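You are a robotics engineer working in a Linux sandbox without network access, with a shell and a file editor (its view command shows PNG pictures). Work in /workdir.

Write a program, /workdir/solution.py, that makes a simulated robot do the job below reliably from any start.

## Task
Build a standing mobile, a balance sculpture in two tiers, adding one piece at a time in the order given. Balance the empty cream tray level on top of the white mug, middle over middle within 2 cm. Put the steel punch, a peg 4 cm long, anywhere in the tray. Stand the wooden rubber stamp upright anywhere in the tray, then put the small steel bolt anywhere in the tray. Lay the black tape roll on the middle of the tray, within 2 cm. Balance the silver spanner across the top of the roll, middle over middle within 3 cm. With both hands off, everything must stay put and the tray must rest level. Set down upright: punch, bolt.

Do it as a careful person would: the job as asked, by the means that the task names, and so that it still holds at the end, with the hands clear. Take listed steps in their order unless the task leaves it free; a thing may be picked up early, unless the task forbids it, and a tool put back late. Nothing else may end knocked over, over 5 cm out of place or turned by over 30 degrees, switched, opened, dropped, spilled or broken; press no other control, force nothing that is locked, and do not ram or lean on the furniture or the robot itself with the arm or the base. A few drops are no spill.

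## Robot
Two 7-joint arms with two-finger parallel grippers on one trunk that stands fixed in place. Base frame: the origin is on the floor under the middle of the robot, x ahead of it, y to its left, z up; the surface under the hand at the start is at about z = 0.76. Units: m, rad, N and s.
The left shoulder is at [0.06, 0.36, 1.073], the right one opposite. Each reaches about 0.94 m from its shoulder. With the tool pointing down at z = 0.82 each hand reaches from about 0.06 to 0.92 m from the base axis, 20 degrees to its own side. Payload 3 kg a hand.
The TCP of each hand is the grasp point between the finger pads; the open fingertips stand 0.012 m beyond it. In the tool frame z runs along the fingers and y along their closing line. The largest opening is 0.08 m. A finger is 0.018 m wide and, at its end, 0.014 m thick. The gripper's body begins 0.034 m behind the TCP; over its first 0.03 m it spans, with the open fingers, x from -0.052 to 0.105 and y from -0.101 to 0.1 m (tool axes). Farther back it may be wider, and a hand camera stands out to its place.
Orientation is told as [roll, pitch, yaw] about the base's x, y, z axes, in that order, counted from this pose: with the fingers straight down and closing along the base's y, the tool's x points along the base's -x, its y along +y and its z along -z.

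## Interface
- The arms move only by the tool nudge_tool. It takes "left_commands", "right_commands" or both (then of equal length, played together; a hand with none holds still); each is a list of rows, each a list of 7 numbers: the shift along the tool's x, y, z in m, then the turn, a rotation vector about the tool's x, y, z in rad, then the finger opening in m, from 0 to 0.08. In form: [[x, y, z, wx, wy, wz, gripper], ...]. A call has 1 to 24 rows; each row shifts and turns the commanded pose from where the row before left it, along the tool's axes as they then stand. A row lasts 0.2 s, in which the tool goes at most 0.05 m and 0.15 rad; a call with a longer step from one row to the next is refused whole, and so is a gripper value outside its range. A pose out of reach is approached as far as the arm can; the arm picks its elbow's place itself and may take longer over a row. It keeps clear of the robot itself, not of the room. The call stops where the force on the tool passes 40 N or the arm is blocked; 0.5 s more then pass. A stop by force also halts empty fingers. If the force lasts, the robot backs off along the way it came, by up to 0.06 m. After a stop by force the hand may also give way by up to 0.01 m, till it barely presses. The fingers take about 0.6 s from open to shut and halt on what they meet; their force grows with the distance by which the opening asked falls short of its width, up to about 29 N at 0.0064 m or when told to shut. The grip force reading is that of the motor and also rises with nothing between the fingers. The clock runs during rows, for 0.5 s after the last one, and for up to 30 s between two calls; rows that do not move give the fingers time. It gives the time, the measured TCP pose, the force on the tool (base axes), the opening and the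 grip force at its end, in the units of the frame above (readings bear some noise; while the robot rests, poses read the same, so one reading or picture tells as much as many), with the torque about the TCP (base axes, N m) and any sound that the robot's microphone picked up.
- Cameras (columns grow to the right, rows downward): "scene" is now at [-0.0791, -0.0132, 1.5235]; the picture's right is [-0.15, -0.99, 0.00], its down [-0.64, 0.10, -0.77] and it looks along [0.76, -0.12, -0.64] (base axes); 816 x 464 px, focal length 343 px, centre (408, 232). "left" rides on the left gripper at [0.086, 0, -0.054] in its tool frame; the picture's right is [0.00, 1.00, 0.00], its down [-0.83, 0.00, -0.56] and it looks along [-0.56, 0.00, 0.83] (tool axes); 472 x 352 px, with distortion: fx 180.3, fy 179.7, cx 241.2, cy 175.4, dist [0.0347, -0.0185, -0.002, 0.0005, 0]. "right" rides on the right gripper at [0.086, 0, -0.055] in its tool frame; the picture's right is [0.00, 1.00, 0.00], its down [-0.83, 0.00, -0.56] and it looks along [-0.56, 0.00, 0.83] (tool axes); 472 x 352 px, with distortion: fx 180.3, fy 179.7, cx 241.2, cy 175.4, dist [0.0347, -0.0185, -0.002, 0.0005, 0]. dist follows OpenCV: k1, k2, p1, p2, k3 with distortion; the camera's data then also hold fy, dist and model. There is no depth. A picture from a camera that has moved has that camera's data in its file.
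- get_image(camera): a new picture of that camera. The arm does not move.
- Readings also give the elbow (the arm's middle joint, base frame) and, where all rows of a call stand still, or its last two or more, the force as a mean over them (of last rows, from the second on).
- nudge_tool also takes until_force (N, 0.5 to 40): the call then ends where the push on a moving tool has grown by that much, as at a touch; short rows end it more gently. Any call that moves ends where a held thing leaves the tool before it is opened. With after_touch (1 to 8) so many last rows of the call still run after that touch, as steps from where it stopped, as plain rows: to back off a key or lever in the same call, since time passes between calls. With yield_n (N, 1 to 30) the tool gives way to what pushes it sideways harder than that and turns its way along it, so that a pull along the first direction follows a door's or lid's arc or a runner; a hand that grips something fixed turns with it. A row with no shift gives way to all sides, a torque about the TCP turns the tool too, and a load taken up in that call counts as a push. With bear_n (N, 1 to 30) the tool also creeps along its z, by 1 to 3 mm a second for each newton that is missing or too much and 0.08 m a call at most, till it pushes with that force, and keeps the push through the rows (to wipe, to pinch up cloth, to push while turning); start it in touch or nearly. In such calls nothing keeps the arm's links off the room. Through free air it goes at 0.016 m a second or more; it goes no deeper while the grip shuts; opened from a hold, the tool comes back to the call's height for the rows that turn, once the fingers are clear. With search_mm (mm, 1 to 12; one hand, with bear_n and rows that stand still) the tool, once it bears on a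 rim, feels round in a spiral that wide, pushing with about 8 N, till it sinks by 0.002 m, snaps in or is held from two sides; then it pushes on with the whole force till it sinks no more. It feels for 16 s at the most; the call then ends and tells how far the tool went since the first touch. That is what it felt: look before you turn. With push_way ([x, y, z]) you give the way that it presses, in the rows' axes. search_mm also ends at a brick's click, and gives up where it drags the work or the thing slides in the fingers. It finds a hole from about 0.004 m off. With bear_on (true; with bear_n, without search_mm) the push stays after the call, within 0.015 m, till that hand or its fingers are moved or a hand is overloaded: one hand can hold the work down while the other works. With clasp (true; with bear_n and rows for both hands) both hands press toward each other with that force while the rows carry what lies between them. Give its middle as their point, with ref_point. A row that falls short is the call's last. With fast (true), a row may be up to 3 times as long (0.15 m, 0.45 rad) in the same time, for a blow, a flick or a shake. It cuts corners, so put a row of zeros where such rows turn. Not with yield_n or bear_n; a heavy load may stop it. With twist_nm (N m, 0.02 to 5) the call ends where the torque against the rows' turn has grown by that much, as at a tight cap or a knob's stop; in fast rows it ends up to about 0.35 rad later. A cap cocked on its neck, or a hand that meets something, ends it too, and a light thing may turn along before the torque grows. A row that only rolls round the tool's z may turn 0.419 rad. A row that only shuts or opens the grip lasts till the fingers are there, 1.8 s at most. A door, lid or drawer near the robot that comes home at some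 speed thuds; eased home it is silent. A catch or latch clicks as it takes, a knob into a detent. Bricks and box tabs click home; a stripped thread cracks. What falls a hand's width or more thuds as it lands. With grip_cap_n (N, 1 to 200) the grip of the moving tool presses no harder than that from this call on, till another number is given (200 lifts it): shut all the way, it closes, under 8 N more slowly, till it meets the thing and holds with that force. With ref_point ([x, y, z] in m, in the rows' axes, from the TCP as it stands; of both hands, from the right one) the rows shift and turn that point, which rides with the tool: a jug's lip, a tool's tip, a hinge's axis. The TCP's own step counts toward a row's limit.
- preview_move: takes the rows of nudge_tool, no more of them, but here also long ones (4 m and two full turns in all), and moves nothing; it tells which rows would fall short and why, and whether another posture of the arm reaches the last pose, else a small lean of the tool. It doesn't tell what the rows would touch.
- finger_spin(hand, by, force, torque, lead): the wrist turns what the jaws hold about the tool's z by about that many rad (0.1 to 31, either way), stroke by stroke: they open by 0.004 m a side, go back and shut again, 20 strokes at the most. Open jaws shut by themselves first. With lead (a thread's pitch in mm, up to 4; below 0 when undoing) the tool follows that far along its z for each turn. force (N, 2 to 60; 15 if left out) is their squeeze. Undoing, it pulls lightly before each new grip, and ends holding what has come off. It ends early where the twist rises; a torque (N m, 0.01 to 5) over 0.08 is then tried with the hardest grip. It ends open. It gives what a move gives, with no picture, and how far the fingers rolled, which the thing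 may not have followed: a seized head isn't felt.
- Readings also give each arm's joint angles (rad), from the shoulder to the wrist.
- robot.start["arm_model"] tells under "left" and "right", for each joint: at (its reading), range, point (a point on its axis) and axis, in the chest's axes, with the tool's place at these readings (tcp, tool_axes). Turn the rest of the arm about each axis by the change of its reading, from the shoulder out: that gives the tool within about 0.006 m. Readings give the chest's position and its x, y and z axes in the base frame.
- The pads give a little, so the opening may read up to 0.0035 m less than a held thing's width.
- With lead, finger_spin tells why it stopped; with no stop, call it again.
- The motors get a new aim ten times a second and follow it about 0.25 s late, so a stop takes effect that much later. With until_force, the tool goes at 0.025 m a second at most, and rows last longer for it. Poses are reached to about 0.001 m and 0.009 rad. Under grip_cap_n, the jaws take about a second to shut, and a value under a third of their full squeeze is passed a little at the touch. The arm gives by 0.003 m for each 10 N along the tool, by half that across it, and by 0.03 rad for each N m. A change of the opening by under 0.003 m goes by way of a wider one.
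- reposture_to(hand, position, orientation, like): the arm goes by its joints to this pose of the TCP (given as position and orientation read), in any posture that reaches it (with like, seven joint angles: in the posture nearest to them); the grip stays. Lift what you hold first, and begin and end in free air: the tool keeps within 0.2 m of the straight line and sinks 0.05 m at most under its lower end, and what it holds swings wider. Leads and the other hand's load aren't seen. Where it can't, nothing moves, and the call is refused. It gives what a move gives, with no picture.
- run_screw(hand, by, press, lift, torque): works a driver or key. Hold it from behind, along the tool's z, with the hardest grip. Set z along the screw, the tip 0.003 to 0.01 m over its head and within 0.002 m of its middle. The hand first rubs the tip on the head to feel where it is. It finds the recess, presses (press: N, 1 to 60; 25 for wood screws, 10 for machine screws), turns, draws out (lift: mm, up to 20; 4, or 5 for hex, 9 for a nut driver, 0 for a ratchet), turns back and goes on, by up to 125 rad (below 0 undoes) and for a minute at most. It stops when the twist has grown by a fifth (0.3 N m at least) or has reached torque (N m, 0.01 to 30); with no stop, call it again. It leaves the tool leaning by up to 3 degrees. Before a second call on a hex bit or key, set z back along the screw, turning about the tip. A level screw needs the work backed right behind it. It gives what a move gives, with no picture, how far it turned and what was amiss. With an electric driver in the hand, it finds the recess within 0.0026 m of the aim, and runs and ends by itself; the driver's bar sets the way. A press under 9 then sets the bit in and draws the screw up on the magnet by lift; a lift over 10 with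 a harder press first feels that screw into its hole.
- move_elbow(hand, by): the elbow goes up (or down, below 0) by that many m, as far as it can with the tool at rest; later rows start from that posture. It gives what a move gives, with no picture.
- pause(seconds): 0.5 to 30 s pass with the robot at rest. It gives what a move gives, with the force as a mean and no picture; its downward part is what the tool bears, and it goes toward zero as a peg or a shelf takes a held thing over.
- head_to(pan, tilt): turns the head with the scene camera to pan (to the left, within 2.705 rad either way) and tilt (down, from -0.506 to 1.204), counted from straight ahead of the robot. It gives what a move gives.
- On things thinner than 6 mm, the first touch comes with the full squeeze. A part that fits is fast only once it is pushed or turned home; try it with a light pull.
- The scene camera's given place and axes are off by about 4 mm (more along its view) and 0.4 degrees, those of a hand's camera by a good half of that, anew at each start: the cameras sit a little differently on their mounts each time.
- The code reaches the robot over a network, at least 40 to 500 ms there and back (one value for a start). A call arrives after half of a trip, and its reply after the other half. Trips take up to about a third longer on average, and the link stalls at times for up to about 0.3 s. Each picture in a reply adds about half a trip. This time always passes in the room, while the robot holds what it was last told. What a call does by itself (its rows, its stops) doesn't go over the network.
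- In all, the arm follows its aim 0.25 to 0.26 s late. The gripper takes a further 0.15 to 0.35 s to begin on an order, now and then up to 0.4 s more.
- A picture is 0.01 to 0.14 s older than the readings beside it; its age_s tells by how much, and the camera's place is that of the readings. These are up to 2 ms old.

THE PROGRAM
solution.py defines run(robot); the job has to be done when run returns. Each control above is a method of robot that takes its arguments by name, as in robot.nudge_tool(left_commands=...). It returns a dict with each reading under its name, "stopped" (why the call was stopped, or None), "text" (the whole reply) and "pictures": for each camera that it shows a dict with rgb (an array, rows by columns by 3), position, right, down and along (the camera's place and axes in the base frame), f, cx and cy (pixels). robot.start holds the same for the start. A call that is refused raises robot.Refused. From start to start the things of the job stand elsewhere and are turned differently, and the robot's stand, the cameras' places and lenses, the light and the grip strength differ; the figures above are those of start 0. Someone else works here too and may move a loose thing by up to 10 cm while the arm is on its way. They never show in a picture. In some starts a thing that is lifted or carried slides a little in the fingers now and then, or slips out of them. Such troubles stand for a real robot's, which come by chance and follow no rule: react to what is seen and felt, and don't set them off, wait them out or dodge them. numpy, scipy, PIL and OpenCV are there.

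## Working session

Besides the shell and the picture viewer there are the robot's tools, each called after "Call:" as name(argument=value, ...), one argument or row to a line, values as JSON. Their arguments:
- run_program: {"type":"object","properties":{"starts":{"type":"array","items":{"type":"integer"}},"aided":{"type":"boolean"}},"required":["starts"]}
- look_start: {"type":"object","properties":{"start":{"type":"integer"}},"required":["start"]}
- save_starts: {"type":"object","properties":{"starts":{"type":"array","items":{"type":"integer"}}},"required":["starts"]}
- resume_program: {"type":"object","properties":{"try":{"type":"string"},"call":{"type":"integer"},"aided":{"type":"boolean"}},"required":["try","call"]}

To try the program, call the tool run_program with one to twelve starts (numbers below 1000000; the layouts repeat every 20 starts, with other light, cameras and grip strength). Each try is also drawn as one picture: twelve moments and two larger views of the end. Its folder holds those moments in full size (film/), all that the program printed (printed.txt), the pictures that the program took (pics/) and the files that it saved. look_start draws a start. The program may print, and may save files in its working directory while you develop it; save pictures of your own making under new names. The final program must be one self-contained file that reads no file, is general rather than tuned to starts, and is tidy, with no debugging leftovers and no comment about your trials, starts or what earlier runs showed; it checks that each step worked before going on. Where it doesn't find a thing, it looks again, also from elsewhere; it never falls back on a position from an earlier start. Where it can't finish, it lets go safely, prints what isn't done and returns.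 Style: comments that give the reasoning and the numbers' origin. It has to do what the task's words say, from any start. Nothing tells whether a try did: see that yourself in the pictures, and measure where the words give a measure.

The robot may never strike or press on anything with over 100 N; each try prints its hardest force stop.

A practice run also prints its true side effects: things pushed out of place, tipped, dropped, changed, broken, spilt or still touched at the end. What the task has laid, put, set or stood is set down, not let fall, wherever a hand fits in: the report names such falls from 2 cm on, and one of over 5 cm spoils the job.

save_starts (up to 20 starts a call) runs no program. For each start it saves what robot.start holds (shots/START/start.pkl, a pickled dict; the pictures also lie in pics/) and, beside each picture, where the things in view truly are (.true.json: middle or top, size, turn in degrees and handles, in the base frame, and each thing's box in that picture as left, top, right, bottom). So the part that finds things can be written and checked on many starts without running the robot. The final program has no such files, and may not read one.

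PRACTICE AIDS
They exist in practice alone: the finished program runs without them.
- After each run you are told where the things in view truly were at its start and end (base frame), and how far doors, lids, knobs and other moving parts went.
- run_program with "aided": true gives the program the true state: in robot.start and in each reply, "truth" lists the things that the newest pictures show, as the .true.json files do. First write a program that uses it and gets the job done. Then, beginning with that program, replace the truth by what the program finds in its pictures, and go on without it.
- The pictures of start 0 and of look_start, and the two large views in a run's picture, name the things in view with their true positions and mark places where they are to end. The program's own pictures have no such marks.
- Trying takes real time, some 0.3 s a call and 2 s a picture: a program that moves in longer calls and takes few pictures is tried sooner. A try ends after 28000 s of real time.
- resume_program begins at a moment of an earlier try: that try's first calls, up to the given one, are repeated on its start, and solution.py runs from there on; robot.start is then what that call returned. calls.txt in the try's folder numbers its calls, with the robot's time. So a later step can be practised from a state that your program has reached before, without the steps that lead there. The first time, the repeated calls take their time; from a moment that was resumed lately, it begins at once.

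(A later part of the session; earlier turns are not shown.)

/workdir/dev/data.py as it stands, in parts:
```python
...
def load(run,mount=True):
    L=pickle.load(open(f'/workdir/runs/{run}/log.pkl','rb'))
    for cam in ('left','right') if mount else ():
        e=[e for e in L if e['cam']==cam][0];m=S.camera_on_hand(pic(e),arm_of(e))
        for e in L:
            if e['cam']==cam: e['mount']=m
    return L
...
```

```bash
cd /workdir; wc -l src/*; cat src/e_job.py
```

```text
   314 src/a_geometry.py
   239 src/b_arm.py
   335 src/c_plan.py
   299 src/d2_find.py
   296 src/d_view.py
   712 src/e_job.py
   245 src/e_job0.py
    86 src/x_aided.py
    73 src/y_inject.py
  2599 total
# --------------------------------------------------------------------------------------
# The job: looking, handling, and deciding what comes next.
# --------------------------------------------------------------------------------------

# Wide views of the bench for a hand's camera, 0.36 m over it: (hand, distance from the
# shoulder, direction, pitch). Those at the first distance cover the ground between them.
WIDE_VIEWS = [(hand, radius, SIDE[hand] * (first + 0.7 * k), pitch)
              for radius, first, pitch in ((0.56, -0.5, 0.3), (0.66, -0.8, 0.1), (0.42, -0.9, 0.3))
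              for hand in HANDS for k in range(4)]
TOLERANCE = {"tray": 0.02, "roll": 0.02, "spanner": 0.03}       # middle over middle, from the task


class Workplace:
    """What the robot knows of the things, and how it finds out."""

    def __init__(self, robot):
        self.robot = robot
        self.arms = {hand: Arm(robot, hand) for hand in HANDS}
        self.bench = Bench()
        self.things = {}                # name: pose
        self.unsure = set()             # things to be looked for before the job goes on
        self.doubted = {}               # (name, kind of look): where it seemed to be gone from
        self.aim, self.mishaps = None, []       # as (hand, tool pose)
        self.begun = False
        self.look("scene")      # where the parked arms are going to hide the bench

    def space(self, things, *leaving_out, least=ENOUGH):
        return Space(neighbours(things, *leaving_out), self.bench, self.mishaps, least)

    def look(self, camera):
        picture, arm = self.robot.get_image(camera=camera)["pictures"][camera], self.arms.get(camera)
        view = View(picture, arm.tool @ arm.camera if arm else camera_pose(picture), arm)
        self.bench.add(view)
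        return view

    def travel(self, hand, aim):
        """Brings an empty hand to a pose, wide open, with the other arm out of its way."""
        self.park(other_hand(hand))
        if self.arms[hand].wound():
            self.park(hand)
        self.aim = hand, aim
        self.fly(self.arms[hand], aim)
        return self.arms[hand]

    def park(self, hand):
        """Beside the bench's middle and at shoulder height, an arm hides nothing from the head."""
        arm, aim = self.arms[hand], tool_frame(SHOULDER[hand] + 0.45 * heading(SIDE[hand]), SIDE[hand])
        if apart(arm.tool, aim) > 0.03:
            try:
                self.fly(arm, aim)
            except Blocked:     # with a joint at its stop, it can still get clear of the bench
                with contextlib.suppress(Blocked):
                    arm.rise_to(aim[2, 3])
                arm.jammed = True
        if arm.wound() or abs(arm.joints[2] - PARKED[2]) > 0.4:
            arm.unwind(aim)

    def fly(self, arm, aim):
        tools = route(arm, aim, self.things, self.bench)
        arm.rise_to(tools[0, 2, 3], 0.02)
        arm.opening = WIDE_OPEN
        arm.follow(tools, 0.045)
        if arm.tool[2, 3] > aim[2, 3] + 0.004:
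            arm.go(aim)

    def wide_view(self, hand, radius, azimuth, pitch):
        self.travel(hand, tool_frame(SHOULDER[hand] + radius * heading(azimuth) - 0.03 * UP, azimuth, pitch))
        return self.look(hand)

    def head_view(self):
        for hand in HANDS:
            self.park(hand)
        return self.look("scene")

    def wide_views(self):
        """The wide views that have bench in their middle, as the robot may stand aslant to it."""
        from_edge = self.bench.room(~self.bench.top)
        return [(hand, radius, azimuth, pitch) for hand, radius, azimuth, pitch in WIDE_VIEWS
                if self.bench.at(from_edge, SHOULDER[hand] + (radius + 0.05) * heading(azimuth)) > 0.06]

    def looks_around(self, near):
        """Ever new views of the bench, beginning with those nearest to a pose."""
        def distance(wide):
            return 0 if near is None else np.linalg.norm(SHOULDER[wide[0]] + wide[1] * heading(wide[2]) - near[:3, 3])
        for k, wide in enumerate(sorted(self.wide_views()[::-1], key=distance)):
            if k == 2:
                yield self.head_view()
            yield self.wide_view(*wide)

    def known(self):
        """The things that can be relied on to hide or to carry others."""
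        return without(self.things, *(self.unsure - {"mug", "tray"}))

    def identify(self, views, name, rests):
        """Whether close views show the thing near where it was expected; its pose is then kept."""
        lead, things = self.things[name], self.known()
        if name == "tray" and fallen(lead):
            fit = fit_leaning(views[-1], [lead])
        else:
            shift = 0.03 if name in ("tray", "roll") else 0.016
            spot = middle(name, lead)
            poses = [pose for view in views for pose in poses_near(view, name, spot, things, shift, rests)]
            if name == "spanner" and name in self.unsure and tray_is_up(things) and apart(lead, things["tray"]) < 0.2:
                poses += lodged_poses(views, things, spot)
            fit = best_fit(views, name, poses + [lead], things)
        # From close by the bolt scores 0.45 or so, while a shadow or a stray corner can reach 0.3.
        if not plausible(views[-1], name, fit, things) or fit.score < 0.33:
            return False
        self.things[name] = with_handle(views[-1], fit.pose, things) if name == "mug" else fit.pose
        return True

    def close_view(self, name, z, avoid):
        """A look at a thing from the height z, away from the given camera places, or None."""
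        for hand, tool, eye in vantages(name, self.things, z, self.space(self.things), self.arms):
            if all(np.linalg.norm((other - eye)[:2]) > 0.09 for other in avoid):
                return self.look(self.travel(hand, tool).hand)
        return None

    def confirm(self, view, name, rests):
        """Whether a close view shows the thing. From one side, a standing peg looks just like
        one that lies along the line of sight, and a slanting spanner much like a level one
        at another height, so these take a second view."""
        if not self.identify([view], name, rests):
            return False
        low, high = extent(name, self.things[name])
        if len(rests) == 1 or not (name in PEGS or (name == "spanner" and high > BENCH_Z + MUG_TOP / 2)):
            return True
        second = self.close_view(name, low + 0.06 if name in PEGS else high + 0.11, [view.eye])
        return not second or self.identify([view, second], name, rests)

    def region(self, name, near):
        """Where to look for a thing: on the bench, in reach, and no farther from where it was than
        a push or a bounce takes it, since tall things stand round the work area. The corners of
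        other steel things look much like a peg, so that is not sought where the bench is crowded."""
        reach = np.min([np.linalg.norm((Bench.GRID - SHOULDER[hand])[..., :2], axis=2) for hand in HANDS], 0)
        strayed = 0 if near is None else np.linalg.norm((Bench.GRID - near[:3, 3])[..., :2], axis=2)
        crowding = ndimage.uniform_filter(self.bench.clutter().astype(float), 15)
        return self.bench.top & (reach < 0.92) & (strayed < 0.33) & ((crowding < 0.2) | (name not in PEGS))

    def find(self, name, views=(), rests=None):
        """Follows up leads, the last known place first, until a close look shows the thing.
        A lead is tried from three sides at most; without leads, the bench is viewed anew."""
        rests, last = rests or RESTS[name], self.things.get(name)
        leads, tried = [] if last is None else [(9.0, last), (0.5, last), (0.0, last)], []
        near = self.things.get("mug") if last is None and self.begun else last      # it fell off the tray
        wider, others, known = self.looks_around(near), without(self.things, name), without(self.known(), name)
        while len(tried) < 16:
            fits = [fit for view in views for fit in search(view, name, known, self.region(name, near), rests)]
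            # Views that agree on a place add their weight to it.
            leads += [(0.5 + sum(merit(other) for other in fits if apart(other.pose, fit.pose) < 0.025) + merit(fit), fit.pose)
                      for fit in fits]
            if not leads:
                views = list(itertools.islice(wider, 1))
                if not views:
                    break
                continue
            leads.sort(key=lambda lead: lead[0])
            lead, views = leads.pop()[1], []
            eyes = [eye for pose, eye in tried if apart(pose, lead) < 0.02]
            if len(eyes) < 3:
                self.unsure.add(name)
                self.things[name] = lead
                view = self.close_view(name, hover_height(name, lead), eyes)
                if view and self.confirm(view, name, rests):
                    self.unsure.discard(name)
                    self.bench.bare |= self.bench.covered_by({name: self.things[name]})
                    return
                if view:
                    views, tried = [view], tried + [(lead, view.eye)]
                self.things = others | ({} if last is None else {name: last})
        raise Impasse(name, "can't be found")

    def survey(self):
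        """Finds what has no known place. The large things come first: their outlines then
        can't be taken for small ones. Before the robot has touched any, they all stand upright."""
        views = [self.head_view()]
        views += [self.wide_view(*wide) for wide in self.wide_views() if wide[1] == WIDE_VIEWS[0][1]]
        for name in LOOKS:
            if name not in self.things:
                self.find(name, views, RESTS[name] if self.begun else RESTS[name][:1])

    def doubt(self, name, look):
        """A thing seems gone in this kind of look; tells whether it is to be searched for. If
        that was done before and it was found just there, it is only hard to see."""
        place = middle(name, self.things[name])
        if np.linalg.norm(self.doubted.get((name, look), np.inf) - place) < 0.008:
            return False
        self.doubted[name, look] = place
        self.unsure.add(name)
        return True

    def review(self, view, *leaving_out):
        """The things that a hand's view shows in passing to be where they were. Such a view is
        too slanting to improve on their poses."""
        seen = set()
        for name, pose in without(self.things, *leaving_out).items():
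            if np.linalg.norm(pose[:3, 3] - view.eye) < 0.3:
                fit = fit_thing(view, name, pose, self.things, 0.008)
                if plausible(view, name, fit, self.things):
                    seen.add(name)
                elif fit.seen > 0.6 and fit.score < 0.65 * LOOKS[name].least:
                    self.doubt(name, "in passing")
        return seen

    def glance(self, *names):
        """Whether the head, with both arms away, sees these things where they should be. Its
        camera's error, up to 17 mm on the bench, is measured on the first and allowed for."""
        first, view = self.things[names[0]], self.head_view()
        error = (fit_thing(view, names[0], first, self.things, 0.02).pose - first)[:3, 3]
        things = {name: shifted(pose, error) for name, pose in self.things.items()}
        return all(fit_thing(view, name, things[name], things, 0.008).score > 0.7 * LOOKS[name].least for name in names)


class Handler(Workplace):
    """Takes things, carries them and sets them down."""

    def sight(self, arm, name, tolerance, light=0.85):
        """Makes sure that a thing under the hand, and its neighbours, are where they were.
        light: the share of the usual score that is asked for in the hand's shade."""
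        view, pose = self.look(arm.hand), self.things[name]
        fit = fit_thing(view, name, pose, self.things, 0.002 if name == "tray" and fallen(pose) else 0.008)
        clear = fit.score > light * LOOKS[name].least
        if not (clear and apart(fit.pose, pose) < tolerance) and self.doubt(name, "under the hand"):
            raise Trouble(f"the {name} isn't where it was")
        self.review(view, name)
        if self.unsure:
            raise Trouble(f"something near the {name} isn't where it was")
        return fit.pose if clear else pose

    def grip(self, name, move):
        """Closes in on a thing in three stages, with a look at each: someone may move it."""
        hold, pick, self.begun = move.hold, move.pick, True
        arm = self.travel(move.hand, at_height(pick, hover_height(name, self.things[name])))
        for last_stage in (False, True):
            self.things[name] = self.sight(arm, name, 0.004 if last_stage else 0.008)
            pick = min(grasps(name, self.things[name], hold, pitch_of(pick)), default=pick,
                       key=lambda tool: np.abs(tool - pick)[:3].sum() + 10 * apart(tool, pick))
            arm.opening, gently = hold.width + hold.play, 1.0 if pick[2, 3] > BENCH_Z + MUG_TOP else 4.0
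            if hand_clearance(pick, arm.opening, obstacle_points(neighbours(self.things, name))) < SCANT / 2:
                raise Trouble(f"there is less room round the {name} than it seemed")
            if not last_stage:
                arm.settle(at_height(pick, extent(name, self.things[name])[1] + 0.027), 0.025)
            elif name == "spanner":     # so flat that the fingertips may meet what it lies on
                arm.settle(shifted(pick, 0.005 * UP), 0.01, until_force=gently)
                if arm.feel_down(pick[2, 3], 0.0005, gently):
                    arm.go(shifted(arm.tool, 0.0005 * UP))
            else:
                arm.settle(pick, 0.01, until_force=gently)
        self.sight(arm, name, 0.007, light=0.65)
        arm.set_fingers(0.0)
        if arm.empty() or (abs(arm.gap - hold.width) > 0.004 and hold not in END_HOLDS):
            arm.set_fingers(hold.width + hold.play)
            raise Blocked(f"the fingers didn't close on the {name} as they should")
        arm.load, arm.held = name, inverse(arm.tool) @ self.things[name]
        return arm

    def take(self, name, move):
        arm = self.grip(name, move)
        arm.rise_to(arm.tool[2, 3] + LIFT[name], 0.01)
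        if tray_is_up(self.things) and not raised(name, self.things[name]):
            self.draw_out(arm)
        return arm

    def draw_out(self, arm):
        """A load that reaches under the tray's edge is moved out from there before it goes up."""
        tray = self.things["tray"]
        way, points = unit((arm.tool - tray)[:3, 3] * [1, 1, 0]), transform(arm.tool @ arm.held, RIMS[arm.load])
        length = next(length for length in np.arange(0, 1, 0.01) if not over_or_under(tray, points + length * way, 0.015).any())
        if length:
            arm.go(shifted(arm.tool, length * way), 0.01, until_force=5.0)
< truncated lines 281-423 >
...P))
        arm.go(start, 0.01, until_force=1.0)
        self.unsure.add(name)
        arm.go(end, 0.005, until_force=1.0)


class Job(Handler):
    """Decides each step from where the things are, so it goes on from any mishap."""

    def __init__(self, robot):
        super().__init__(robot)
        self.laid = {}          # name: where the hand set it down in the sculpture
        self.tray_plan = None   # the pose that the tray is going to have on the mug
        self.stuck = set()      # things in the sculpture that no hand gets at
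        self.buried = None      # a piece for which the sculpture is being taken down
        self.tries_to_turn = 5  # after these, the spanner stays on the face that it fell on
        self.taken_down = self.mug_shifted = self.checked = False

    def to_be_turned(self, name, pose):
        return face_down(name, pose) and self.tries_to_turn > 0

    def in_place(self, name):
        """Whether a thing is as the task wants it and was set down there by the hand: what fell
        into place is lifted and set down properly. Half of the task's tolerance is kept in
        reserve, or 3 mm of it where the thing can't be corrected."""
        if name not in self.laid or name in self.unsure:
            return False
        pose, base = self.things[name], self.things[{"tray": "mug", "spanner": "roll"}.get(name, "tray")]
        if not upright(name, pose) or not raised(name, pose) or self.to_be_turned(name, pose):
            return False
        if name in TOLERANCE:
            return apart(pose, base) < (TOLERANCE[name] - 0.003 if name in self.stuck else TOLERANCE[name] / 2)
        # A small piece that has been nudged may stay, as long as it leaves the roll its place.
        nudge = np.linalg.norm(middle(name, pose) - self.laid[name])
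        from_middle = np.linalg.norm(transform(inverse(base) @ pose, RIMS[name])[:, :2], axis=1).min()
        return nudge < 0.01 or (nudge < 0.04 and (from_middle > 0.062 or "roll" in self.laid))

    def to_do(self):
        return list(itertools.dropwhile(self.in_place, STEPS))

    def future(self, name):
        """The things as they will stand when it is this one's turn."""
        things = dict(self.things)
        for earlier in STEPS[:STEPS.index(name)]:
            if not raised(earlier, things[earlier]):
                planned = earlier == "tray" and self.tray_plan is not None
                things[earlier] = self.tray_plan if planned else goals_of(earlier, things)[0].pose
        return things

    def move_aside(self, name):
        """Moves a thing to a free spot from which it can go straight into the sculpture. A
        fallen one is stood up or, if that can't be done where it lies, laid where it can."""
        pose, later = self.things[name], self.future(name)
        if on_edge(name, pose) or not (upright(name, pose) or fallen(pose)):
            return self.topple(name)
        now, then, goals = self.space(self.things, name), self.space(later, name), goals_of(name, later)
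        if self.to_be_turned(name, pose):
            self.tries_to_turn -= 1
            move = turning(pose, now)
            if move:
                return self.turn_over(move)
        tools = np.array([shifted(tool, 0.1 * UP) for goal in goals for tool in grasps(name, goal.pose, HOLDS[name], 0.0)])
        givers = [hand for hand in HANDS if arm_posture(hand, tools)[0].any()]

        def onward(goal):
            if self.to_be_turned(name, goal.pose):
                return turning(goal.pose, now)
            if fallen(goal.pose):
                return direct_move(name, goal.pose, [Goal(frame(middle(name, goal.pose)), True)], now, RIGHTING)
            return direct_move(name, goal.pose, goals, then, UPRIGHT)
        rest, pitches = rest_of(name, pose), UPRIGHT + LEANING
        tight = self.space(self.things, name, least=SCANT)
        if propped(name, pose):
            ways = [(rest, picks(name, pose, tight, pitches + (0.85,), [hold])) for hold in END_HOLDS for rest in RESTS[name][:2]]
        else:
            ways = [(np.eye(4), picks(name, pose, now, RIGHTING))] if fallen(pose) and name != "spanner" else []
            steep = pitches + (0.85,) * (name not in ("tray", "roll"))
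            ways += [(rest, picks(name, pose, now, pitches)), (rest, picks(name, pose, tight, steep, makeshift_holds(name, pose)))]
        for rest, options in ways:
            hands = [{hand for _, hand, _, _ in options}, HANDS if fallen(rest) else givers]
            obstacles, found = [without(self.things, name), without(later, name)], []
            for goal in free_spots(name, rest, pose[:3, 3], hands, obstacles, self.bench)[:200]:
                first = best_move(name, pose, options[:24], [goal], now)
                second = first and onward(goal)
                if second:
                    found.append((min(first.score, second.score) + 0.3 * (first.score + second.score), first, goal))
                if len(found) == 8:
                    break
            if found:
                _, move, goal = max(found, key=lambda entry: entry[0])
                self.laid.pop(name, None)
                return self.transfer(name, move, lambda: [goal])
        raise Impasse(name, "can't be moved from where it is")

    def move_one_aside(self, names):
        """Moves the first of these things that can be moved; tells whether there was one."""
        for name in names:
            try:
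                self.move_aside(name)
                return True
            except Impasse:
                continue
        return False

    def overshadowed(self, name):
        """Whether the tray, once on the mug, will be in the way of a hand that takes this piece."""
        later = self.future(name)
        return apart(later[name], later["mug"]) < 0.27 and not any(
            score > 0.012 for score, *_ in picks(name, later[name], self.space(later, name), UPRIGHT))

    def in_the_way(self, name):
        """The fewest loose things, nearest first, that have to go before a hand gets at a thing."""
        near = sorted((other for other in STEPS if other != name and not raised(other, self.things[other])),
                      key=lambda other: gap_between(self.things, name, other))
        for count in range(len(near) + 1):
            if picks(name, self.things[name], self.space(self.things, name, *near[:count]), UPRIGHT + LEANING):
                return near[:count]
        return []

    def shift_mug(self, name):
        """Sets the bare mug 4 cm farther from a thing that it hems in; tells whether it did. That
        is done once, and without turning it, so that the mug doesn't end out of its place."""
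        mug, others = self.things["mug"], without(self.things, "mug", name)
        if self.mug_shifted or raised("tray", self.things["tray"]) or gap_between(self.things, name, "mug") > 0.1:
            return False
        room = self.bench.room(self.bench.covered_by(others) | self.bench.clutter() | ~self.bench.top)
        places = [shifted(mug, 0.04 * heading(yaw)) for yaw in TURNS]
        goals = [Goal(place, False, -gap_between(self.things | {"mug": place}, name, "mug"))
                 for place in places if self.bench.at(room, transform(place, RIMS["mug"])).min() > 0.01]
        goals = [goal for goal in goals if -goal.cost > gap_between(self.things, name, "mug") + 0.015]
        space = self.space(self.things, "mug")
        move = next(filter(None, (direct_move("mug", mug, [goal], space, UPRIGHT)
                                  for goal in sorted(goals, key=lambda goal: goal.cost))), None)
        if move:
            arm = self.grip("mug", move)
            self.mug_shifted, self.aim = True, (arm.hand, shifted(arm.tool, (move.place - move.pick)[:3, 3]))
            arm.rise_to(arm.tool[2, 3] + 0.012, 0.01)
            self.set_down(arm, self.aim[1])
        return move is not None

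    def clear(self, names):
        """Moves one of these things aside or, failing that, what hems it in; tells whether it did."""
        return (self.move_one_aside(names) or any(self.move_one_aside(self.in_the_way(name)) for name in names)
                or any(map(self.shift_mug, names)))

    def add(self, name):
        """One move toward having this thing in the sculpture. That is entered with upright
        fingers only; what they can't take where it stands is first moved to where they can."""
        pose, space = self.things[name], self.space(self.things, name)
        if self.to_be_turned(name, pose):
            return self.move_one_aside([name])
        move = upright(name, pose) and direct_move(name, pose, goals_of(name, self.things), space, UPRIGHT)
        if not move:
            if not self.clear([name]):
                raise Impasse(name, "can't be moved from where it is")
            return
        if name == "tray":
            self.tray_plan = move.place @ inverse(move.pick) @ pose
            if self.clear(list(filter(self.overshadowed, PIECES))):
                return
            if not raised(name, pose) and not self.glance("mug") and self.doubt("mug", "from the head"):
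                return
        self.laid.pop(name, None)
        arm = self.take(name, move)
        place = self.carry(arm, lambda: goals_of(name, self.things), move.place, regrip=True)
        self.laid[name] = middle(name, place @ arm.held)
        seen = self.set_down(arm, place)
        if name == PIECES[-1]:
            self.unsure |= set(STEPS) - seen

    def dig_out(self, name):
        """Takes the sculpture down, a piece at a time, until a thing under it or in it can be moved."""
        standing = [other for other in STEPS if other != name and raised(other, self.things[other])]
        if not standing:
            self.buried = None
            return
        try:
            if name in self.unsure:
                self.find(name)
            self.move_aside(name)
            self.buried = None
        except Impasse:
            unsure = self.unsure & {name}       # put off, or no other thing could be taken
            self.unsure -= unsure
            try:
                self.move_aside(standing[-1])
            finally:
                self.unsure |= unsure

    def step(self):
        """Does the next thing that is needed; tells whether the job is done."""
        for arm in self.arms.values():
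            if arm.load:
                self.put_down(arm)
        if "tray" in self.unsure:
            self.find("tray")
        if "tray" in self.things and (fallen(self.things["tray"]) or not raised("tray", self.things["tray"])):
            # What was up on a tray that has come down may be anywhere now.
            self.things = {name: pose for name, pose in self.things.items() if name == "tray" or not raised(name, pose)}
            self.unsure &= set(self.things)
            self.laid.clear()
            if fallen(self.things["tray"]):
                self.unsure.clear()
                self.move_aside("tray")
                self.unsure |= set(self.things)
        if len(self.things) < len(SHAPES):
            self.survey()
        for name in LOOKS:
            if name == "mug" and raised("tray", self.things["tray"]):
                self.unsure.discard(name)       # it is where the tray is
            if name in self.unsure and name != self.buried:
                self.find(name)
        if self.buried:
            self.dig_out(self.buried)
            return False
        to_do = self.to_do()
        if not to_do:
            if self.checked or self.glance("tray", "stamp", "roll", "spanner"):
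                return True
            self.checked, self.unsure = True, set(STEPS)
            return False
        # The order is part of the task: what is in the tray before its turn comes out again.
        early = [name for name in to_do[1:] if extent(name, self.things[name])[0] > BENCH_Z + 0.002]
        if early:
            self.move_aside(early[-1])
        elif not self.move_one_aside(name for name in to_do[1:] if not upright(name, self.things[name])):
            self.add(to_do[0])
        return False

    def note(self, trouble):
        """After a fall or a knock, nothing near the hand can be taken for granted."""
        if not isinstance(trouble, (Dropped, Blocked)) or self.aim is None:
            return
        arm = self.arms[self.aim[0]]
        if isinstance(trouble, Dropped):
            self.unsure.add(arm.load)
            if arm.tool[2, 3] > self.aim[1][2, 3] + 0.015:      # from lower down, it is as good as set down
                self.laid.pop(arm.load, None)
            self.come_down(arm)
        else:
            self.mishaps.append(self.aim)
        self.unsure |= {name for name, pose in self.things.items() if apart(pose, arm.tool) < 0.13}
        if "tray" in self.things and apart(self.things["tray"], arm.tool) < 0.17:
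            self.unsure |= {name for name in STEPS if name in self.things and raised(name, self.things[name])}

    def way_out(self, name):
        """What no hand gets at in the sculpture may do as it is. If not, or if a piece has got
        under the tray's edge, it is worth taking the sculpture down for, once."""
        if len(self.things) < len(SHAPES):
            return False
        pose, tray = self.things[name], self.things["tray"]
        if raised(name, pose) and name not in self.stuck | self.unsure:
            self.stuck.add(name)
            self.laid[name] = middle(name, pose)
            if self.in_place(name):
                return True
            del self.laid[name]
        if self.taken_down or name not in PIECES or not raised("tray", tray) or apart(pose, tray) > 0.25:
            return False
        self.buried, self.taken_down = name, True
        return True

    def work(self):
        """A job without mishaps takes about ten steps, and each mishap two or three more."""
        for _ in range(60):
            try:
                if self.step():
                    return
            except Impasse as impasse:
                print(f"Stuck: {impasse}.")
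                if not self.way_out(impasse.name):
                    return
            except Trouble as trouble:
                print(f"Looking again: {trouble}.")
                self.note(trouble)

    def withdraw(self):
        """Leaves both hands empty and clear, whatever has happened."""
        for hand, arm in self.arms.items():
            for _ in range(3):
                try:
                    if arm.load:
                        arm.feel_down(BENCH_Z, 0.002)
                        self.let_go(arm)
                    self.park(hand)
                    break
                except Dropped:
                    self.come_down(arm)
                except Trouble:
                    continue


def run(robot):
    job = Job(robot)
    try:
        job.work()
    finally:
        job.withdraw()
    left = job.to_do()
    print(f"Not done: {', '.join(left)}." if left else "The mobile stands.")
```

```bash
cd /workdir; sed -n 278,425p src/e_job.py
```

```text
        arm.held = inverse(arm.tool) @ pose
        if regrip and (expected[2, 3] - pose[2, 3] > 0.006 or pose[:3, 2] @ expected[:3, 2] < np.cos(0.12)):
            raise Trouble(f"the {name} has slid in the fingers")
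        return view

    def check_mug(self, arm):
        """The held tray hides the mug from its own hand and from the head, so the free arm looks
        in under it, from its own side. So flat a view places the mug to about 12 mm."""
        mug = self.things["mug"]
        tools = [tool_frame(mug[:3, 3] - 0.33 * heading(yaw) + 0.22 * UP, yaw, -0.55)
                 for yaw in -SIDE[arm.hand] * np.array([1.0, 1.3, 1.6, 1.9])]
        scores = self.space(self.things).rate(arm.hand, tools, WIDE_OPEN)
        if not np.isfinite(scores.max()):
            return
        self.fly(arm, tools[np.argmax(scores)])
        view = self.look(arm.hand)
        self.park(arm.hand)
        # It is within 0.1 m, and the tray has to keep clear of it on the way down.
        poses = [pose for shift in (0.012, 0.1) for pose in poses_near(view, "mug", mug[:3, 3], self.things, shift, RESTS["mug"])]
        fit = best_fit([view], "mug", poses, self.things)
        if (fit.score < 0.3 or apart(fit.pose, mug) > 0.017) and self.doubt("mug", "from the side"):
            self.things["mug"] = fit.pose

    def carry(self, arm, goals, like=None, regrip=False):
        """Brings the load over the best of goals() and gives the tool pose that sets it down."""
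        name = arm.load
        self.check_hold(arm, regrip)
        for _ in range(4):
            best = best_place(name, arm.hand, arm.held, arm.gap, goals(), self.space(self.things, name), like)
            if not best:
                raise Trouble(f"there is no room for the {name} as it is held")
            place = like = best[1]
            self.aim = arm.hand, place
            if apart(place, arm.tool) < 0.008 and np.linalg.norm(turn_between(place, arm.tool)) < 0.12:
                return place
            tools = route(arm, place, without(self.things, name), self.bench)
            arm.rise_to(tools[0, 2, 3], 0.02)
            upward = raised(name, place @ arm.held)
            top = int(np.argmax(tools[:, 2, 3] > tools[-1, 2, 3] - 0.002))
            if upward and name != "tray" and top < 50:      # a last look before it passes over the sculpture
                arm.follow(tools[:top + 1], 0.025)
                self.check_hold(arm, regrip)
                tools = tools[top:]
            arm.follow(tools, 0.025)
            self.review(self.check_hold(arm, False), name, *(without(self.things, *STEPS) if upward else self.things))
            if upward and name == "tray":
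                self.check_mug(self.arms[other_hand(arm.hand)])
            if upward and self.unsure:
                raise Trouble(f"what should carry the {name} isn't as it was")
        raise Trouble(f"the {name} doesn't come to rest over its place")

    def set_down(self, arm, place):
        """Lowers the load till it is felt to touch, lets go, and looks at the result. Gives
        the names of the things that this look confirms."""
        name, z = arm.load, place[2, 3]
        slack = 0.02 if name == "tray" else 0.008       # by which a slide may have gone unseen
        arm.settle(shifted(place, (slack + 0.004) * UP), 0.012)
        # A first touch that comes too early may be noise; a real one comes again at once.
        touched = arm.feel_down(z - 0.01) and (arm.tool[2, 3] < z + 0.004 or arm.feel_down(z - 0.01))
        if not touched or (raised(name, place @ arm.held) and arm.tool[2, 3] > z + slack):
            arm.rise_to(z + 0.025, 0.01)
            raise Blocked(f"the {name} didn't touch down where it should")
        self.let_go(arm)
        view, expected = self.look(arm.hand), self.things[name]
        if (not self.identify([view], name, RESTS[name]) or apart(self.things[name], expected) > 0.005
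                or self.things[name][:3, 2] @ expected[:3, 2] < 0.9):
            self.unsure.add(name)
        return self.review(view, name) | {name}

    def come_down(self, arm):
        """Notes that the load now rests on what is under it. A spanner that falls on the tray's
        wall most likely stands against it, and the hand has to keep above that."""
        name, pose = arm.load, arm.tool @ arm.held
        place = middle(name, pose)
        place[2] = level_under(name, place, without(self.things, name))
        arm.load, self.things[name] = None, frame(place, yaw_of(stance(name, pose))) @ rest_of(name, pose)
        if name == "spanner" and raised(name, pose) and tray_is_up(self.things) and not spanner_on_roll(self.things):
            tray = self.things["tray"]
            if over_or_under(tray, transform(pose, RIMS[name]), 0.0).any():
                touch, outward = min(wall_points(tray), key=lambda wall: np.linalg.norm((wall[0] - place)[:2]))
                self.things[name] = standing_line(touch, outward, (0.04, 0.0))

    def let_go(self, arm):
        name = arm.load
        self.come_down(arm)
        arm.set_fingers(arm.gap + LET_GO)
        arm.rise_to(extent(name, self.things[name])[1] + 0.03, 0.01)
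        arm.opening = WIDE_OPEN
        arm.rise_to(hover_height(name, self.things[name]))

    def transfer(self, name, move, goals):
        arm = self.take(name, move)
        return self.set_down(arm, self.carry(arm, goals, move.place, regrip=True))

    def put_down(self, arm):
        """Frees a hand: its load goes on the nearest free part of the bench, upright if it can."""
        name, pose = arm.load, arm.tool @ arm.held
        others, rest = without(self.things, name), rest_of(name, pose)
        for rest in RESTS[name][:2] if name == "spanner" else [np.eye(4), rest]:
            goals = free_spots(name, rest, pose[:3, 3], [[arm.hand]], [others], self.bench)[:60]
            if best_place(name, arm.hand, arm.held, arm.gap, goals, self.space(others)):
                return self.set_down(arm, self.carry(arm, lambda: goals))
        raise Impasse(name, "has no place to be put down")

    def turn_over(self, move):
        """Lets the spanner hang by its ring, and lays it down again with its ends changed round."""
        arm = self.grip("spanner", move)
        start, end = arm.tool, shifted(arm.tool, (move.place - move.pick)[:3, 3])
        arm.set_fingers(0.0, HINGE_SQUEEZE)
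        arm.follow(swing(start, end), 0.015)
        arm.held = arm.held @ frame((-0.153, 0, 0.0084), pitch=np.pi)       # about the ring's middle
        self.aim = arm.hand, end
        arm.follow(swing(end, start)[:0:-1], 0.012)
        arm.feel_down(end[2, 3], force=2.0)
        self.let_go(arm)
        self.unsure.add("spanner")

    def topple(self, name):
        """Tips the spanner off its edge, or a peg off its tip, with the shut fingers and toward
        where there is room. The fingertips pass just over the spanner's middle line, and so
        over all of it once it is flat; on a peg they meet the top 5 mm."""
        pose, space, options = self.things[name], self.space(self.things, name, least=SCANT), []
        low, high = extent(name, pose)
        spot = middle(name, pose) + (0.026 if name == "spanner" else high - low + 0.007) * UP
        ways = [pose[:3, 2], -pose[:3, 2]] if name == "spanner" else [heading(yaw) for yaw in TURNS[::2]]
        for hand, way, yaw in itertools.product(HANDS, ways, TURNS[::6]):
            tools = [tool_frame(spot + way * length, np.arctan2(way[1], way[0]) + yaw) for length in (-0.028, 0.004)]
            landing = np.linalg.norm(space.points[:, :2] - (spot + 0.04 * way)[:2], axis=1)[space.points[:, 2] > low + 0.005]
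            options.append((space.rate(hand, tools, 0.0).min() + 0.3 * landing.min(initial=0.1), hand, *tools))
        score, hand, start, end = max(options, key=lambda option: option[0])
        if not np.isfinite(score):
            raise Impasse(name, "stands the wrong way up where no hand gets at it")
        arm = self.travel(hand, at_height(start, hover_height(name, pose)))
        self.sight(arm, name, 0.006)
        arm.opening = 0.0
        arm.go(shifted(start, 0.03 * UP))
        arm.go(start, 0.01, until_force=1.0)
        self.unsure.add(name)
        arm.go(end, 0.005, until_force=1.0)


class Job(Handler):
    """Decides each step from where the things are, so it goes on from any mishap."""

    def __init__(self, robot):
        super().__init__(robot)
        self.laid = {}          # name: where the hand set it down in the sculpture
        self.tray_plan = None   # the pose that the tray is going to have on the mug
```

```bash
cd /workdir; cat src/b_arm.py; cat src/x_aided.py; cat dev/ov.py
```

```text
# --------------------------------------------------------------------------------------
# The arms: what they reach, what they would touch, and how they are moved.
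# --------------------------------------------------------------------------------------

HANDS = ("left", "right")
SIDE = {"left": 1.0, "right": -1.0}
SHOULDER = {hand: np.array([0.06, 0.36 * SIDE[hand], 1.073]) for hand in HANDS}
# Link lengths from robot.start["arm_model"].
UPPER_ARM, FOREARM, WRIST_OFFSET, WRIST_BACK = 0.3266, 0.3928, 0.088, 0.207
# The last joint's range, counted toward the arm's own side, less 0.3 rad because the arm
# swings its elbow as it likes.
TWIST_RANGE = (-3.35, 1.78)
# The joints of a parked arm with its elbow up; the left arm's count the other way round.
PARKED = (-0.45, -0.34, -0.52, 2.38, -0.19, 1.06, 0.14)
WIDE_OPEN = 0.08


def other_hand(hand):
    return HANDS[hand == "left"]


def arm_posture(hand, tools):
    """Elbow-up posture for each tool pose: (reachable, stretch, twist, wrist, elbow)."""
    z_axis = tools[:, :3, 2]
    top = tools[:, :3, 3] - WRIST_BACK * z_axis
    forearm = radial = unit((top - SHOULDER[hand]) * [1, 1, 0])
    for _ in range(4):
        outward = unit(forearm - z_axis * np.sum(forearm * z_axis, 1, keepdims=True))
        wrist = top - WRIST_OFFSET * outward
        span = np.linalg.norm(wrist - SHOULDER[hand], axis=1, keepdims=True)
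        line = (wrist - SHOULDER[hand]) / span
        above = unit(UP - line * line[:, 2:])
        foot = (UPPER_ARM ** 2 - FOREARM ** 2 + span ** 2) / (2 * span)
        rise = np.sqrt(np.maximum(UPPER_ARM ** 2 - foot ** 2, 0))
        elbow = SHOULDER[hand] + foot * line + rise * above
        # The wrist's offset continues the forearm; where that points along the tool, the
        # arm keeps the offset radial by swinging its elbow.
        forearm = unit(wrist - elbow) + 0.3 * radial
    twist = SIDE[hand] * np.arctan2(-np.sum(outward * tools[:, :3, 1], 1),
                                    -np.sum(outward * tools[:, :3, 0], 1))
    twist = wrap(twist - np.mean(TWIST_RANGE)) + np.mean(TWIST_RANGE)
    span = span[:, 0]
    # From shoulder to wrist the arm spans 0.719 m when straight and about 0.25 m when folded.
    # With the tool within 0.3 rad of the forearm's line, the wrist may roll over and lock.
    reachable = ((span > 0.27) & (span < 0.705) & (np.sum(outward * radial, 1) > 0.6)
                 & (np.sum(outward * unit(wrist - elbow), 1) > 0.3) & (twist > TWIST_RANGE[0]) & (twist < TWIST_RANGE[1]))
    return reachable, span, twist, wrist, elbow


def hand_boxes(opening):
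    """The hand as boxes (lowest corner, highest corner) in the tool frame."""
    boxes = [((-0.052, -0.101, -0.105), (0.040, 0.101, -0.034)),    # body
             ((0.030, -0.030, -0.105), (0.105, 0.030, -0.034)),     # camera and its bracket
             ((-0.055, -0.055, -0.270), (0.055, 0.055, -0.105))]    # flange and last link
    # A finger: its tip, then two steps for the slope out to its root.
    for half_width, inner, outer, z0, z1 in ((0.009, 0.0, 0.014, -0.004, 0.012),
                                             (0.010, 0.003, 0.020, -0.016, -0.004),
                                             (0.011, 0.008, 0.027, -0.034, -0.016)):
        near, far = opening / 2 + inner, opening / 2 + outer
        boxes += [((-half_width, near, z0), (half_width, far, z1)),
                  ((-half_width, -far, z0), (half_width, -near, z1))]
    return np.array(boxes)


def hand_points(opening):
    return np.vstack([lattice(low, high, 0.025) for low, high in hand_boxes(opening)])


def box_distance(points, boxes):
    """Smallest signed distance from any of the points to any of the boxes."""
    if len(points) == 0:
        return np.inf
    middle, half = boxes.mean(1), (boxes[:, 1] - boxes[:, 0]) / 2
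    over = np.abs(points[:, None] - middle) - half
    return (np.linalg.norm(np.maximum(over, 0), axis=2) + np.minimum(over.max(2), 0)).min()


def hand_clearance(tool, opening, points):
    local = transform(inverse(tool), points)
    return box_distance(local[np.abs(local[:, :2]).max(1) < 0.14], hand_boxes(opening))


def body_height(tool):
    """How far a leaning hand's body and camera are above the bench. Their corners are
    rounded off; these points were measured by touch."""
    return transform(tool, [(-0.052, 0, -0.045), (0.077, 0, -0.034), (0.105, 0, -0.054)])[:, 2].min() - BENCH_Z


def link_clearance(wrist, elbow, points):
    """Distance from the wrist and forearm, taken as 0.12 m thick and 0.22 m wide."""
    points = points[points[:, 2] > wrist[2] - 0.12]
    if len(points) == 0:
        return np.inf
    along = unit(elbow - wrist)
    across = unit(np.cross(UP, along))
    local = (points - wrist) @ np.array([along, across, np.cross(along, across)]).T
    return np.linalg.norm(local - np.clip(local, [0, -0.05, 0], [FOREARM, 0.05, 0]), axis=1).min() - 0.06


class Trouble(Exception):
    """A step didn't work; the job goes on from a new look at the things concerned."""


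class Dropped(Trouble):
    """The thing in the hand has left it."""


class Blocked(Trouble):
    """An arm met something or didn't get where it was sent."""


class Impasse(Trouble):
    """A thing can't be found, or there is no way to move it as things stand."""

    def __init__(self, name, reason):
        super().__init__(f"the {name} {reason}")
        self.name = name


class Arm:
    """One arm. Each move starts from the measured pose, so errors don't add up."""

    def __init__(self, robot, hand):
        self.robot, self.hand = robot, hand
        self.opening = WIDE_OPEN
        self.load = self.held = None    # the thing in the hand, and its pose in the tool frame
        self.jammed = False             # whether it has fallen short since it was last parked
        self.read(robot.start)
        self.camera = camera_on_hand(robot.start["pictures"][hand], self)

    def read(self, reply):
        roll, pitch, yaw = reply[self.hand + "_orientation"]
        self.tool = frame(reply[self.hand + "_position"], yaw, pitch, roll) @ FINGERS_DOWN
        self.gap = reply[self.hand + "_finger_gap"]
        self.joints = reply[self.hand + "_joint angles"]

    def empty(self):
        """The thinnest thing held, the tray's wall, keeps the fingers 3.7 mm apart."""
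        return self.gap < 0.002

    def send(self, motions, **options):
        """Runs rows of motion; gives the reason if they were stopped."""
        rows = [[float(v) for v in motion] + [float(self.opening)] for motion in motions]
        try:
            reply = self.robot.nudge_tool(**{self.hand + "_commands": rows}, **options)
        except self.robot.Refused as refusal:
            raise Blocked(f"a move of the {self.hand} hand was refused: {refusal}")
        self.read(reply)
        lost = "left the tool" in (reply["stopped"] or "")
        if self.load and (lost or self.empty()):
            raise Dropped(f"the {self.load} slipped out of the hand")
        # A loss at the very end of one call stops the next in its first row.
        return self.send(motions, **options) if lost else reply["stopped"]

    def follow(self, poses, step, **options):
        """Runs through the poses at up to step m and 0.13 rad a row. Speeding up and slowing
        down over three rows halves the error at the end and is gentle on the load."""
        poses = [self.tool, *poses]
        cost = np.cumsum([0] + [max(np.linalg.norm(b[:3, 3] - a[:3, 3]) / step,
                                    np.linalg.norm(turn_between(a, b)) / 0.13, 1e-6)
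                                for a, b in zip(poses, poses[1:])])
        calls = int(np.ceil(cost[-1] / 20))
        count = int(np.ceil(cost[-1] / calls)) + 3
        speeds = np.minimum(np.minimum(np.arange(count) + 1, np.arange(count, 0, -1)), 4)
        for call in range(calls):
            rows, before = [], self.tool
            for mark in (call + np.cumsum(speeds) / speeds.sum()) / calls * cost[-1]:
                k = min(np.searchsorted(cost, mark), len(poses) - 1)
                after = between(poses[k - 1], poses[k], (mark - cost[k - 1]) / (cost[k] - cost[k - 1]))
                rows.append([*transform(inverse(before), after[:3, 3]), *turn_between(before, after)])
                before = after
            stopped = self.send(rows, **options)
            if stopped:
                raise Blocked(f"the {self.hand} hand was {stopped}")
            if (np.linalg.norm(self.tool[:3, 3] - before[:3, 3]) > 0.012
                    or np.linalg.norm(turn_between(self.tool, before)) > 0.08):
                self.jammed = True
                raise Blocked(f"the {self.hand} hand fell short of its aim")

    def go(self, aim, step=0.03, **options):
        self.follow([aim], step, **options)

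    def rise_to(self, z, step=0.03):
        if z > self.tool[2, 3] + 0.002:
            self.go(at_height(self.tool, z), step)

    def settle(self, aim, step, **options):
        """Goes to the aim and trims away the millimetre or two by which a move misses."""
        for _ in range(4):
            if (np.linalg.norm(self.tool[:3, 3] - aim[:3, 3]) < 0.0008
                    and np.linalg.norm(turn_between(self.tool, aim)) < 0.01):
                return
            self.go(aim, step, **options)

    def arc_to(self, aim, bulge=0.0):
        """Poses along a path in polar coordinates about the shoulder: between two reachable
        poses it stays reachable, and the wrist turns the way that avoids its stop."""
        def polar(tool, twist):
            dx, dy = tool[:2, 3] - SHOULDER[self.hand][:2]
            azimuth = np.arctan2(dy, dx)
            guess = SIDE[self.hand] * twist
            turn = guess + wrap(yaw_of(tool) - azimuth - guess)
            return np.array([np.hypot(dx, dy), azimuth, tool[2, 3], turn, pitch_of(tool)])
        start, end = polar(self.tool, self.joints[6]), polar(aim, arm_posture(self.hand, aim[None])[2][0])
        # A load is turned before it comes near its place.
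        shares = np.minimum(np.linspace(0, [1, 1, 1, 1.6, 1.6] if self.load else np.ones(5), 61), 1)
        stages = start + shares * (end - start)
        stages[:, 0] += bulge * np.sin(np.linspace(0, np.pi, 61))
        return np.array([tool_frame(SHOULDER[self.hand] * [1, 1, 0] + radius * heading(azimuth) + z * UP,
                                    azimuth + turn, pitch) for radius, azimuth, z, turn, pitch in stages])

    def wound(self):
        """As the arm swings its elbow, its first and third joints wind up against each other, and
        so do its fifth and seventh. Tells whether one is half way to its stop, or there."""
        return self.jammed or max(abs(self.joints[2]), abs(self.joints[4])) > 1.4

    def unwind(self, aim):
        """Goes by its joints to the parked posture, at this pose; that needs free air round it."""
        try:
            self.read(self.robot.reposture_to(hand=self.hand, position=aim[:3, 3].tolist(), like=list(PARKED),
                                              orientation=[0.0, 0.0, float(yaw_of(aim))]))
        except self.robot.Refused as refusal:
            print(f"The {self.hand} arm keeps its posture: {refusal}")
        self.jammed = False

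    def set_fingers(self, opening, squeeze=200):
        """squeeze: the most that they press with from now on, in N; 200 is no limit."""
        self.opening = opening
        self.send([[0] * 6] * 2, grip_cap_n=squeeze)

    def feel_down(self, z, step=0.001, force=0.6):
        """Goes straight down, to the height z at most; tells whether it touched something.
        0.6 N is just over the sensor's noise, and half of what tips the empty tray."""
        depth = self.tool[2, 3] - z
        count = max(int(np.ceil(depth / step)), 1)
        row = [*(self.tool[:3, :3].T @ (-depth / count * UP)), 0, 0, 0]
        return any(self.send([row] * min(24, count - first), until_force=force) for first in range(0, count, 24))




import pickle, io, contextlib, time, traceback, sys
TRUE_NAMES={'sample tray':'tray','mug':'mug','spare punch':'punch','rubber stamp':'stamp','cover bolt':'bolt','duct tape':'roll','spanner':'spanner'}
def true_poses(truth):
    out={}
    for t in truth or []:
        if 'centre' not in t or t['name'] not in TRUE_NAMES: continue
        n=TRUE_NAMES[t['name']];yaw=np.radians(t['yaw']);c=np.array(t['centre'])
        c[2]-=t['size'][2]/2
        if n=='spanner': c[2]+=0.0005
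        if abs(c[2]-0.76)<0.0011: c[2]=0.76
        if n=='mug': c-=0.019*heading(yaw)
        if n=='tray': yaw+=np.pi/2
        if n=='bolt': yaw+=np.pi/6
        out[n]=(frame(c,yaw),t['tilt'])
    return out
class Tap:
    """Records pictures with truth."""
    def __init__(s,robot):
        s.robot=robot;s.start=robot.start if len(robot.start.get('pictures') or {})==3 else dict(robot.start,pictures={c:robot.get_image(camera=c)['pictures'][c] for c in('scene','left','right')});s.Refused=robot.Refused;s.log=[];s.last=robot.start;s.tag='start';s.n=0;s.job=None;s.truth={};s.hook=None
        for c,p in s.start['pictures'].items(): s.keep(c,p,robot.start)
    def keep(s,c,p,r):
        s.log.append(dict(cam=c,tag=s.tag,n=s.n,things=dict(s.job.things) if s.job else {},pic={k:(v if k!='rgb' else cv2.imencode('.png',np.asarray(v))[1]) for k,v in p.items()},truth=r.get('truth'),read={k:v for k,v in s.last.items() if k not in('pictures','truth','text')}))
    def __getattr__(s,name):
        f=getattr(s.robot,name)
        def call(**kw):
            if s.hook and name=='nudge_tool':
                r=s.hook(s,f,kw)
            else: r=f(**kw)
            s.n+=1
            if 'time' in r: s.last=r
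            if name=='get_image':
                fr=sys._getframe(1);names=[]
                while fr and len(names)<4:
                    if fr.f_code.co_name not in('w','<listcomp>','look','step','work'): names.append(fr.f_code.co_name+(':'+fr.f_locals['name'] if isinstance(fr.f_locals.get('name'),str) and not names else ''))
                    fr=fr.f_back
                s.tag=' '.join(names[:2])
            for c,p in (r.get('pictures') or {}).items(): s.keep(c,p,r)
            extra=[l for l in r['text'].split('\n') if l.startswith(('heard','stopped')) and 'as much as was asked' not in l]
            if name!='get_image' and extra: print('   [%d] %s'%(s.n,[l[:70] for l in extra]))
            if r.get('truth'): s.truth.update(true_poses(r['truth']));s.raw=r['truth']
            return r
        return call
    def save(s): pickle.dump(s.log,open('log.pkl','wb'))
def traced(cls):
    def err(job,n):
        T=job.robot.truth
        if n not in T or n not in job.things: return ''
        p=job.things[n];t,tilt=T[n];c=transform(p,RIMS[n][:,2].max()/2*UP);tc=t[:3,3]+RIMS[n][:,2].max()/2*UP
        return 'at %s tilt %.0f | err %s true tilt %s'%(np.round(middle(n,p),3),np.degrees(tilt_of(p)),np.round((c-tc)*1000),tilt)
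    def wrap_(m):
        f=getattr(cls,m)
        def w(self,*a,**k):
            n=a[0] if isinstance(a[0],str) else a[0].load
            i0=len(self.robot.log)
            if m=='grip': print('[%d] take %s %s score %.3f pick %s yaw %.0f pitch %.2f -> %s yaw %.0f pitch %.2f'%(self.robot.n,n,a[1].hand,a[1].score,np.round(a[1].pick[:3,3],3),np.degrees(yaw_of(a[1].pick)),pitch_of(a[1].pick),np.round(a[1].place[:3,3],3),np.degrees(yaw_of(a[1].place)),pitch_of(a[1].place)))
            if m in('topple','put_down'): print('[%d] %s %s'%(self.robot.n,m,n))
            if m=='let_go': print('   let go, %.1f mm over plan, gap %.4f'%((a[0].tool[2,3]-self.aim[1][2,3])*1000,a[0].gap))
            r=f(self,*a,**k)
            if m in('find','set_down'): print('[%d] %s %s pics %d-%d %s%s'%(self.robot.n,m,n,i0,len(self.robot.log)-1,err(self,n),' unsure %s'%self.unsure if self.unsure and m!='find' else ''))
            return r
        setattr(cls,m,w)
    for m in ('find','grip','set_down','topple','put_down','let_go'): wrap_(m)
    h=cls.turn_over
    def turn_over(self,m): print('[%d] turn_over %s %.3f %s'%(self.robot.n,m.hand,m.score,np.round(m.pick[:3,3],3)));h(self,m)
    cls.turn_over=turn_over
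    g=cls.note
    def note(self,t):
        a=self.arms[self.aim[0]];print('   [%d] pic %d hand at %s'%(self.robot.n,len(self.robot.log)-1,np.round(a.tool[:3,3],3)));g(self,t)
    cls.note=note
def dev_run(robot,hook=None,before=None):
    traced(Job)
    tap,buf=Tap(robot),io.StringIO();tap.hook=hook
    try:
        with contextlib.redirect_stdout(buf):
            job=tap.job=Job(tap)
            try:
                if before: before(job)
                job.work()
            except Exception: print('CRASH',traceback.format_exc())
            job.withdraw();print('LEFT',job.to_do(),'cpu %.0f'%time.process_time())
    finally:
        tap.save();open('log.txt','w').write(buf.getvalue())
        print('\n'.join(l[:80] for l in buf.getvalue().split('\n') if l.startswith(('Stuck','CRASH','LEFT')))[-300:],'troubles',buf.getvalue().count('Looking'))
run=dev_run
"""ov.py cols scale RUN:i,j,... : pictures with the believed things overlaid"""
from data import *
ims=[]
for spec in sys.argv[3:]:
    run,idx=spec.split(':');L=load(run)
    for i in map(int,idx.split(',')):
        v=view(L[i]);im=img(L[i])[:,:,::-1].copy()
        for n,p in L[i]['things'].items():
            try: pts,d,ok=S.edges(v,n,p)
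            except Exception: continue
            for x,y in v.project(pts[ok])[::2]: cv2.circle(im,(int(x*4),int(y*4)),2,(0,0,255),-1,cv2.LINE_AA,2)
        cv2.putText(im,f"{run[4:]} {i} {L[i]['cam']} {L[i]['tag']}",(5,15),0,0.5,(0,255,255),1);ims.append(cv2.resize(im,(472,352)))
mont(ims,'/workdir/view/m.png',int(sys.argv[1]),float(sys.argv[2]))
```

```bash
cd /workdir/dev; export OMP_NUM_THREADS=1; python ov.py 3 1.0 027_start149:57,58,59,60,61,62; python - <<'E'
import pickle,numpy as np
L=pickle.load(open('/workdir/runs/027_start149/log.pkl','rb'))
for i in range(56,64):
    r=L[i]['read'];print(i,L[i]['n'],L[i]['tag'],r['left_position'],r['left_orientation'],r['left_ft_force'],r['left_finger_gap'],r.get('stopped'), np.round(L[i]['things']['spanner'][:3,3],4))
E
cat /workdir/runs/027_start149/printed.txt | tail -20
```

```text
56 182 set_down:roll add [0.5898, -0.0298, 0.9918] [0.0, 0.0, -1.049] [-0.3, -0.6, 0.4] 0.0796 None [0.48   0.3145 0.76  ]
57 184 sight:spanner grip [0.4823, 0.3158, 0.8825] [0.0, 0.002, -1.587] [0.0, 0.1, 0.2] 0.0796 None [0.48   0.3145 0.76  ]
58 189 sight:spanner grip [0.4804, 0.3134, 0.7948] [0.007, 0.004, -1.585] [0.1, 0.2, -0.9] 0.0368 None [0.4805 0.3129 0.76  ]
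59 195 sight:spanner grip [0.4783, 0.3134, 0.7729] [0.007, -0.003, -1.578] [-0.9, -0.1, -0.4] 0.0368 None [0.4795 0.314  0.76  ]
60 200 close_view:spanner find [0.4788, 0.3133, 0.8806] [-0.002, 0.003, -1.048] [0.3, 0.1, 0.1] 0.0799 None [0.4795 0.314  0.76  ]
61 203 sight:spanner grip [0.4783, 0.3137, 0.8807] [0.002, 0.0, 1.569] [-0.1, -0.1, 0.7] 0.0799 None [0.4792 0.3137 0.76  ]
62 206 sight:spanner grip [0.4775, 0.3145, 0.7954] [0.004, 0.0, 1.561] [0.5, 0.4, -0.8] 0.0358 None [0.4782 0.3143 0.76  ]
63 210 sight:spanner grip [0.4782, 0.316, 0.7737] [-0.005, 0.0, 1.56] [0.6, -1.5, 0.0] 0.0358 None [0.4784 0.3147 0.76  ]
LEFT [] cpu 94 troubles 1
```

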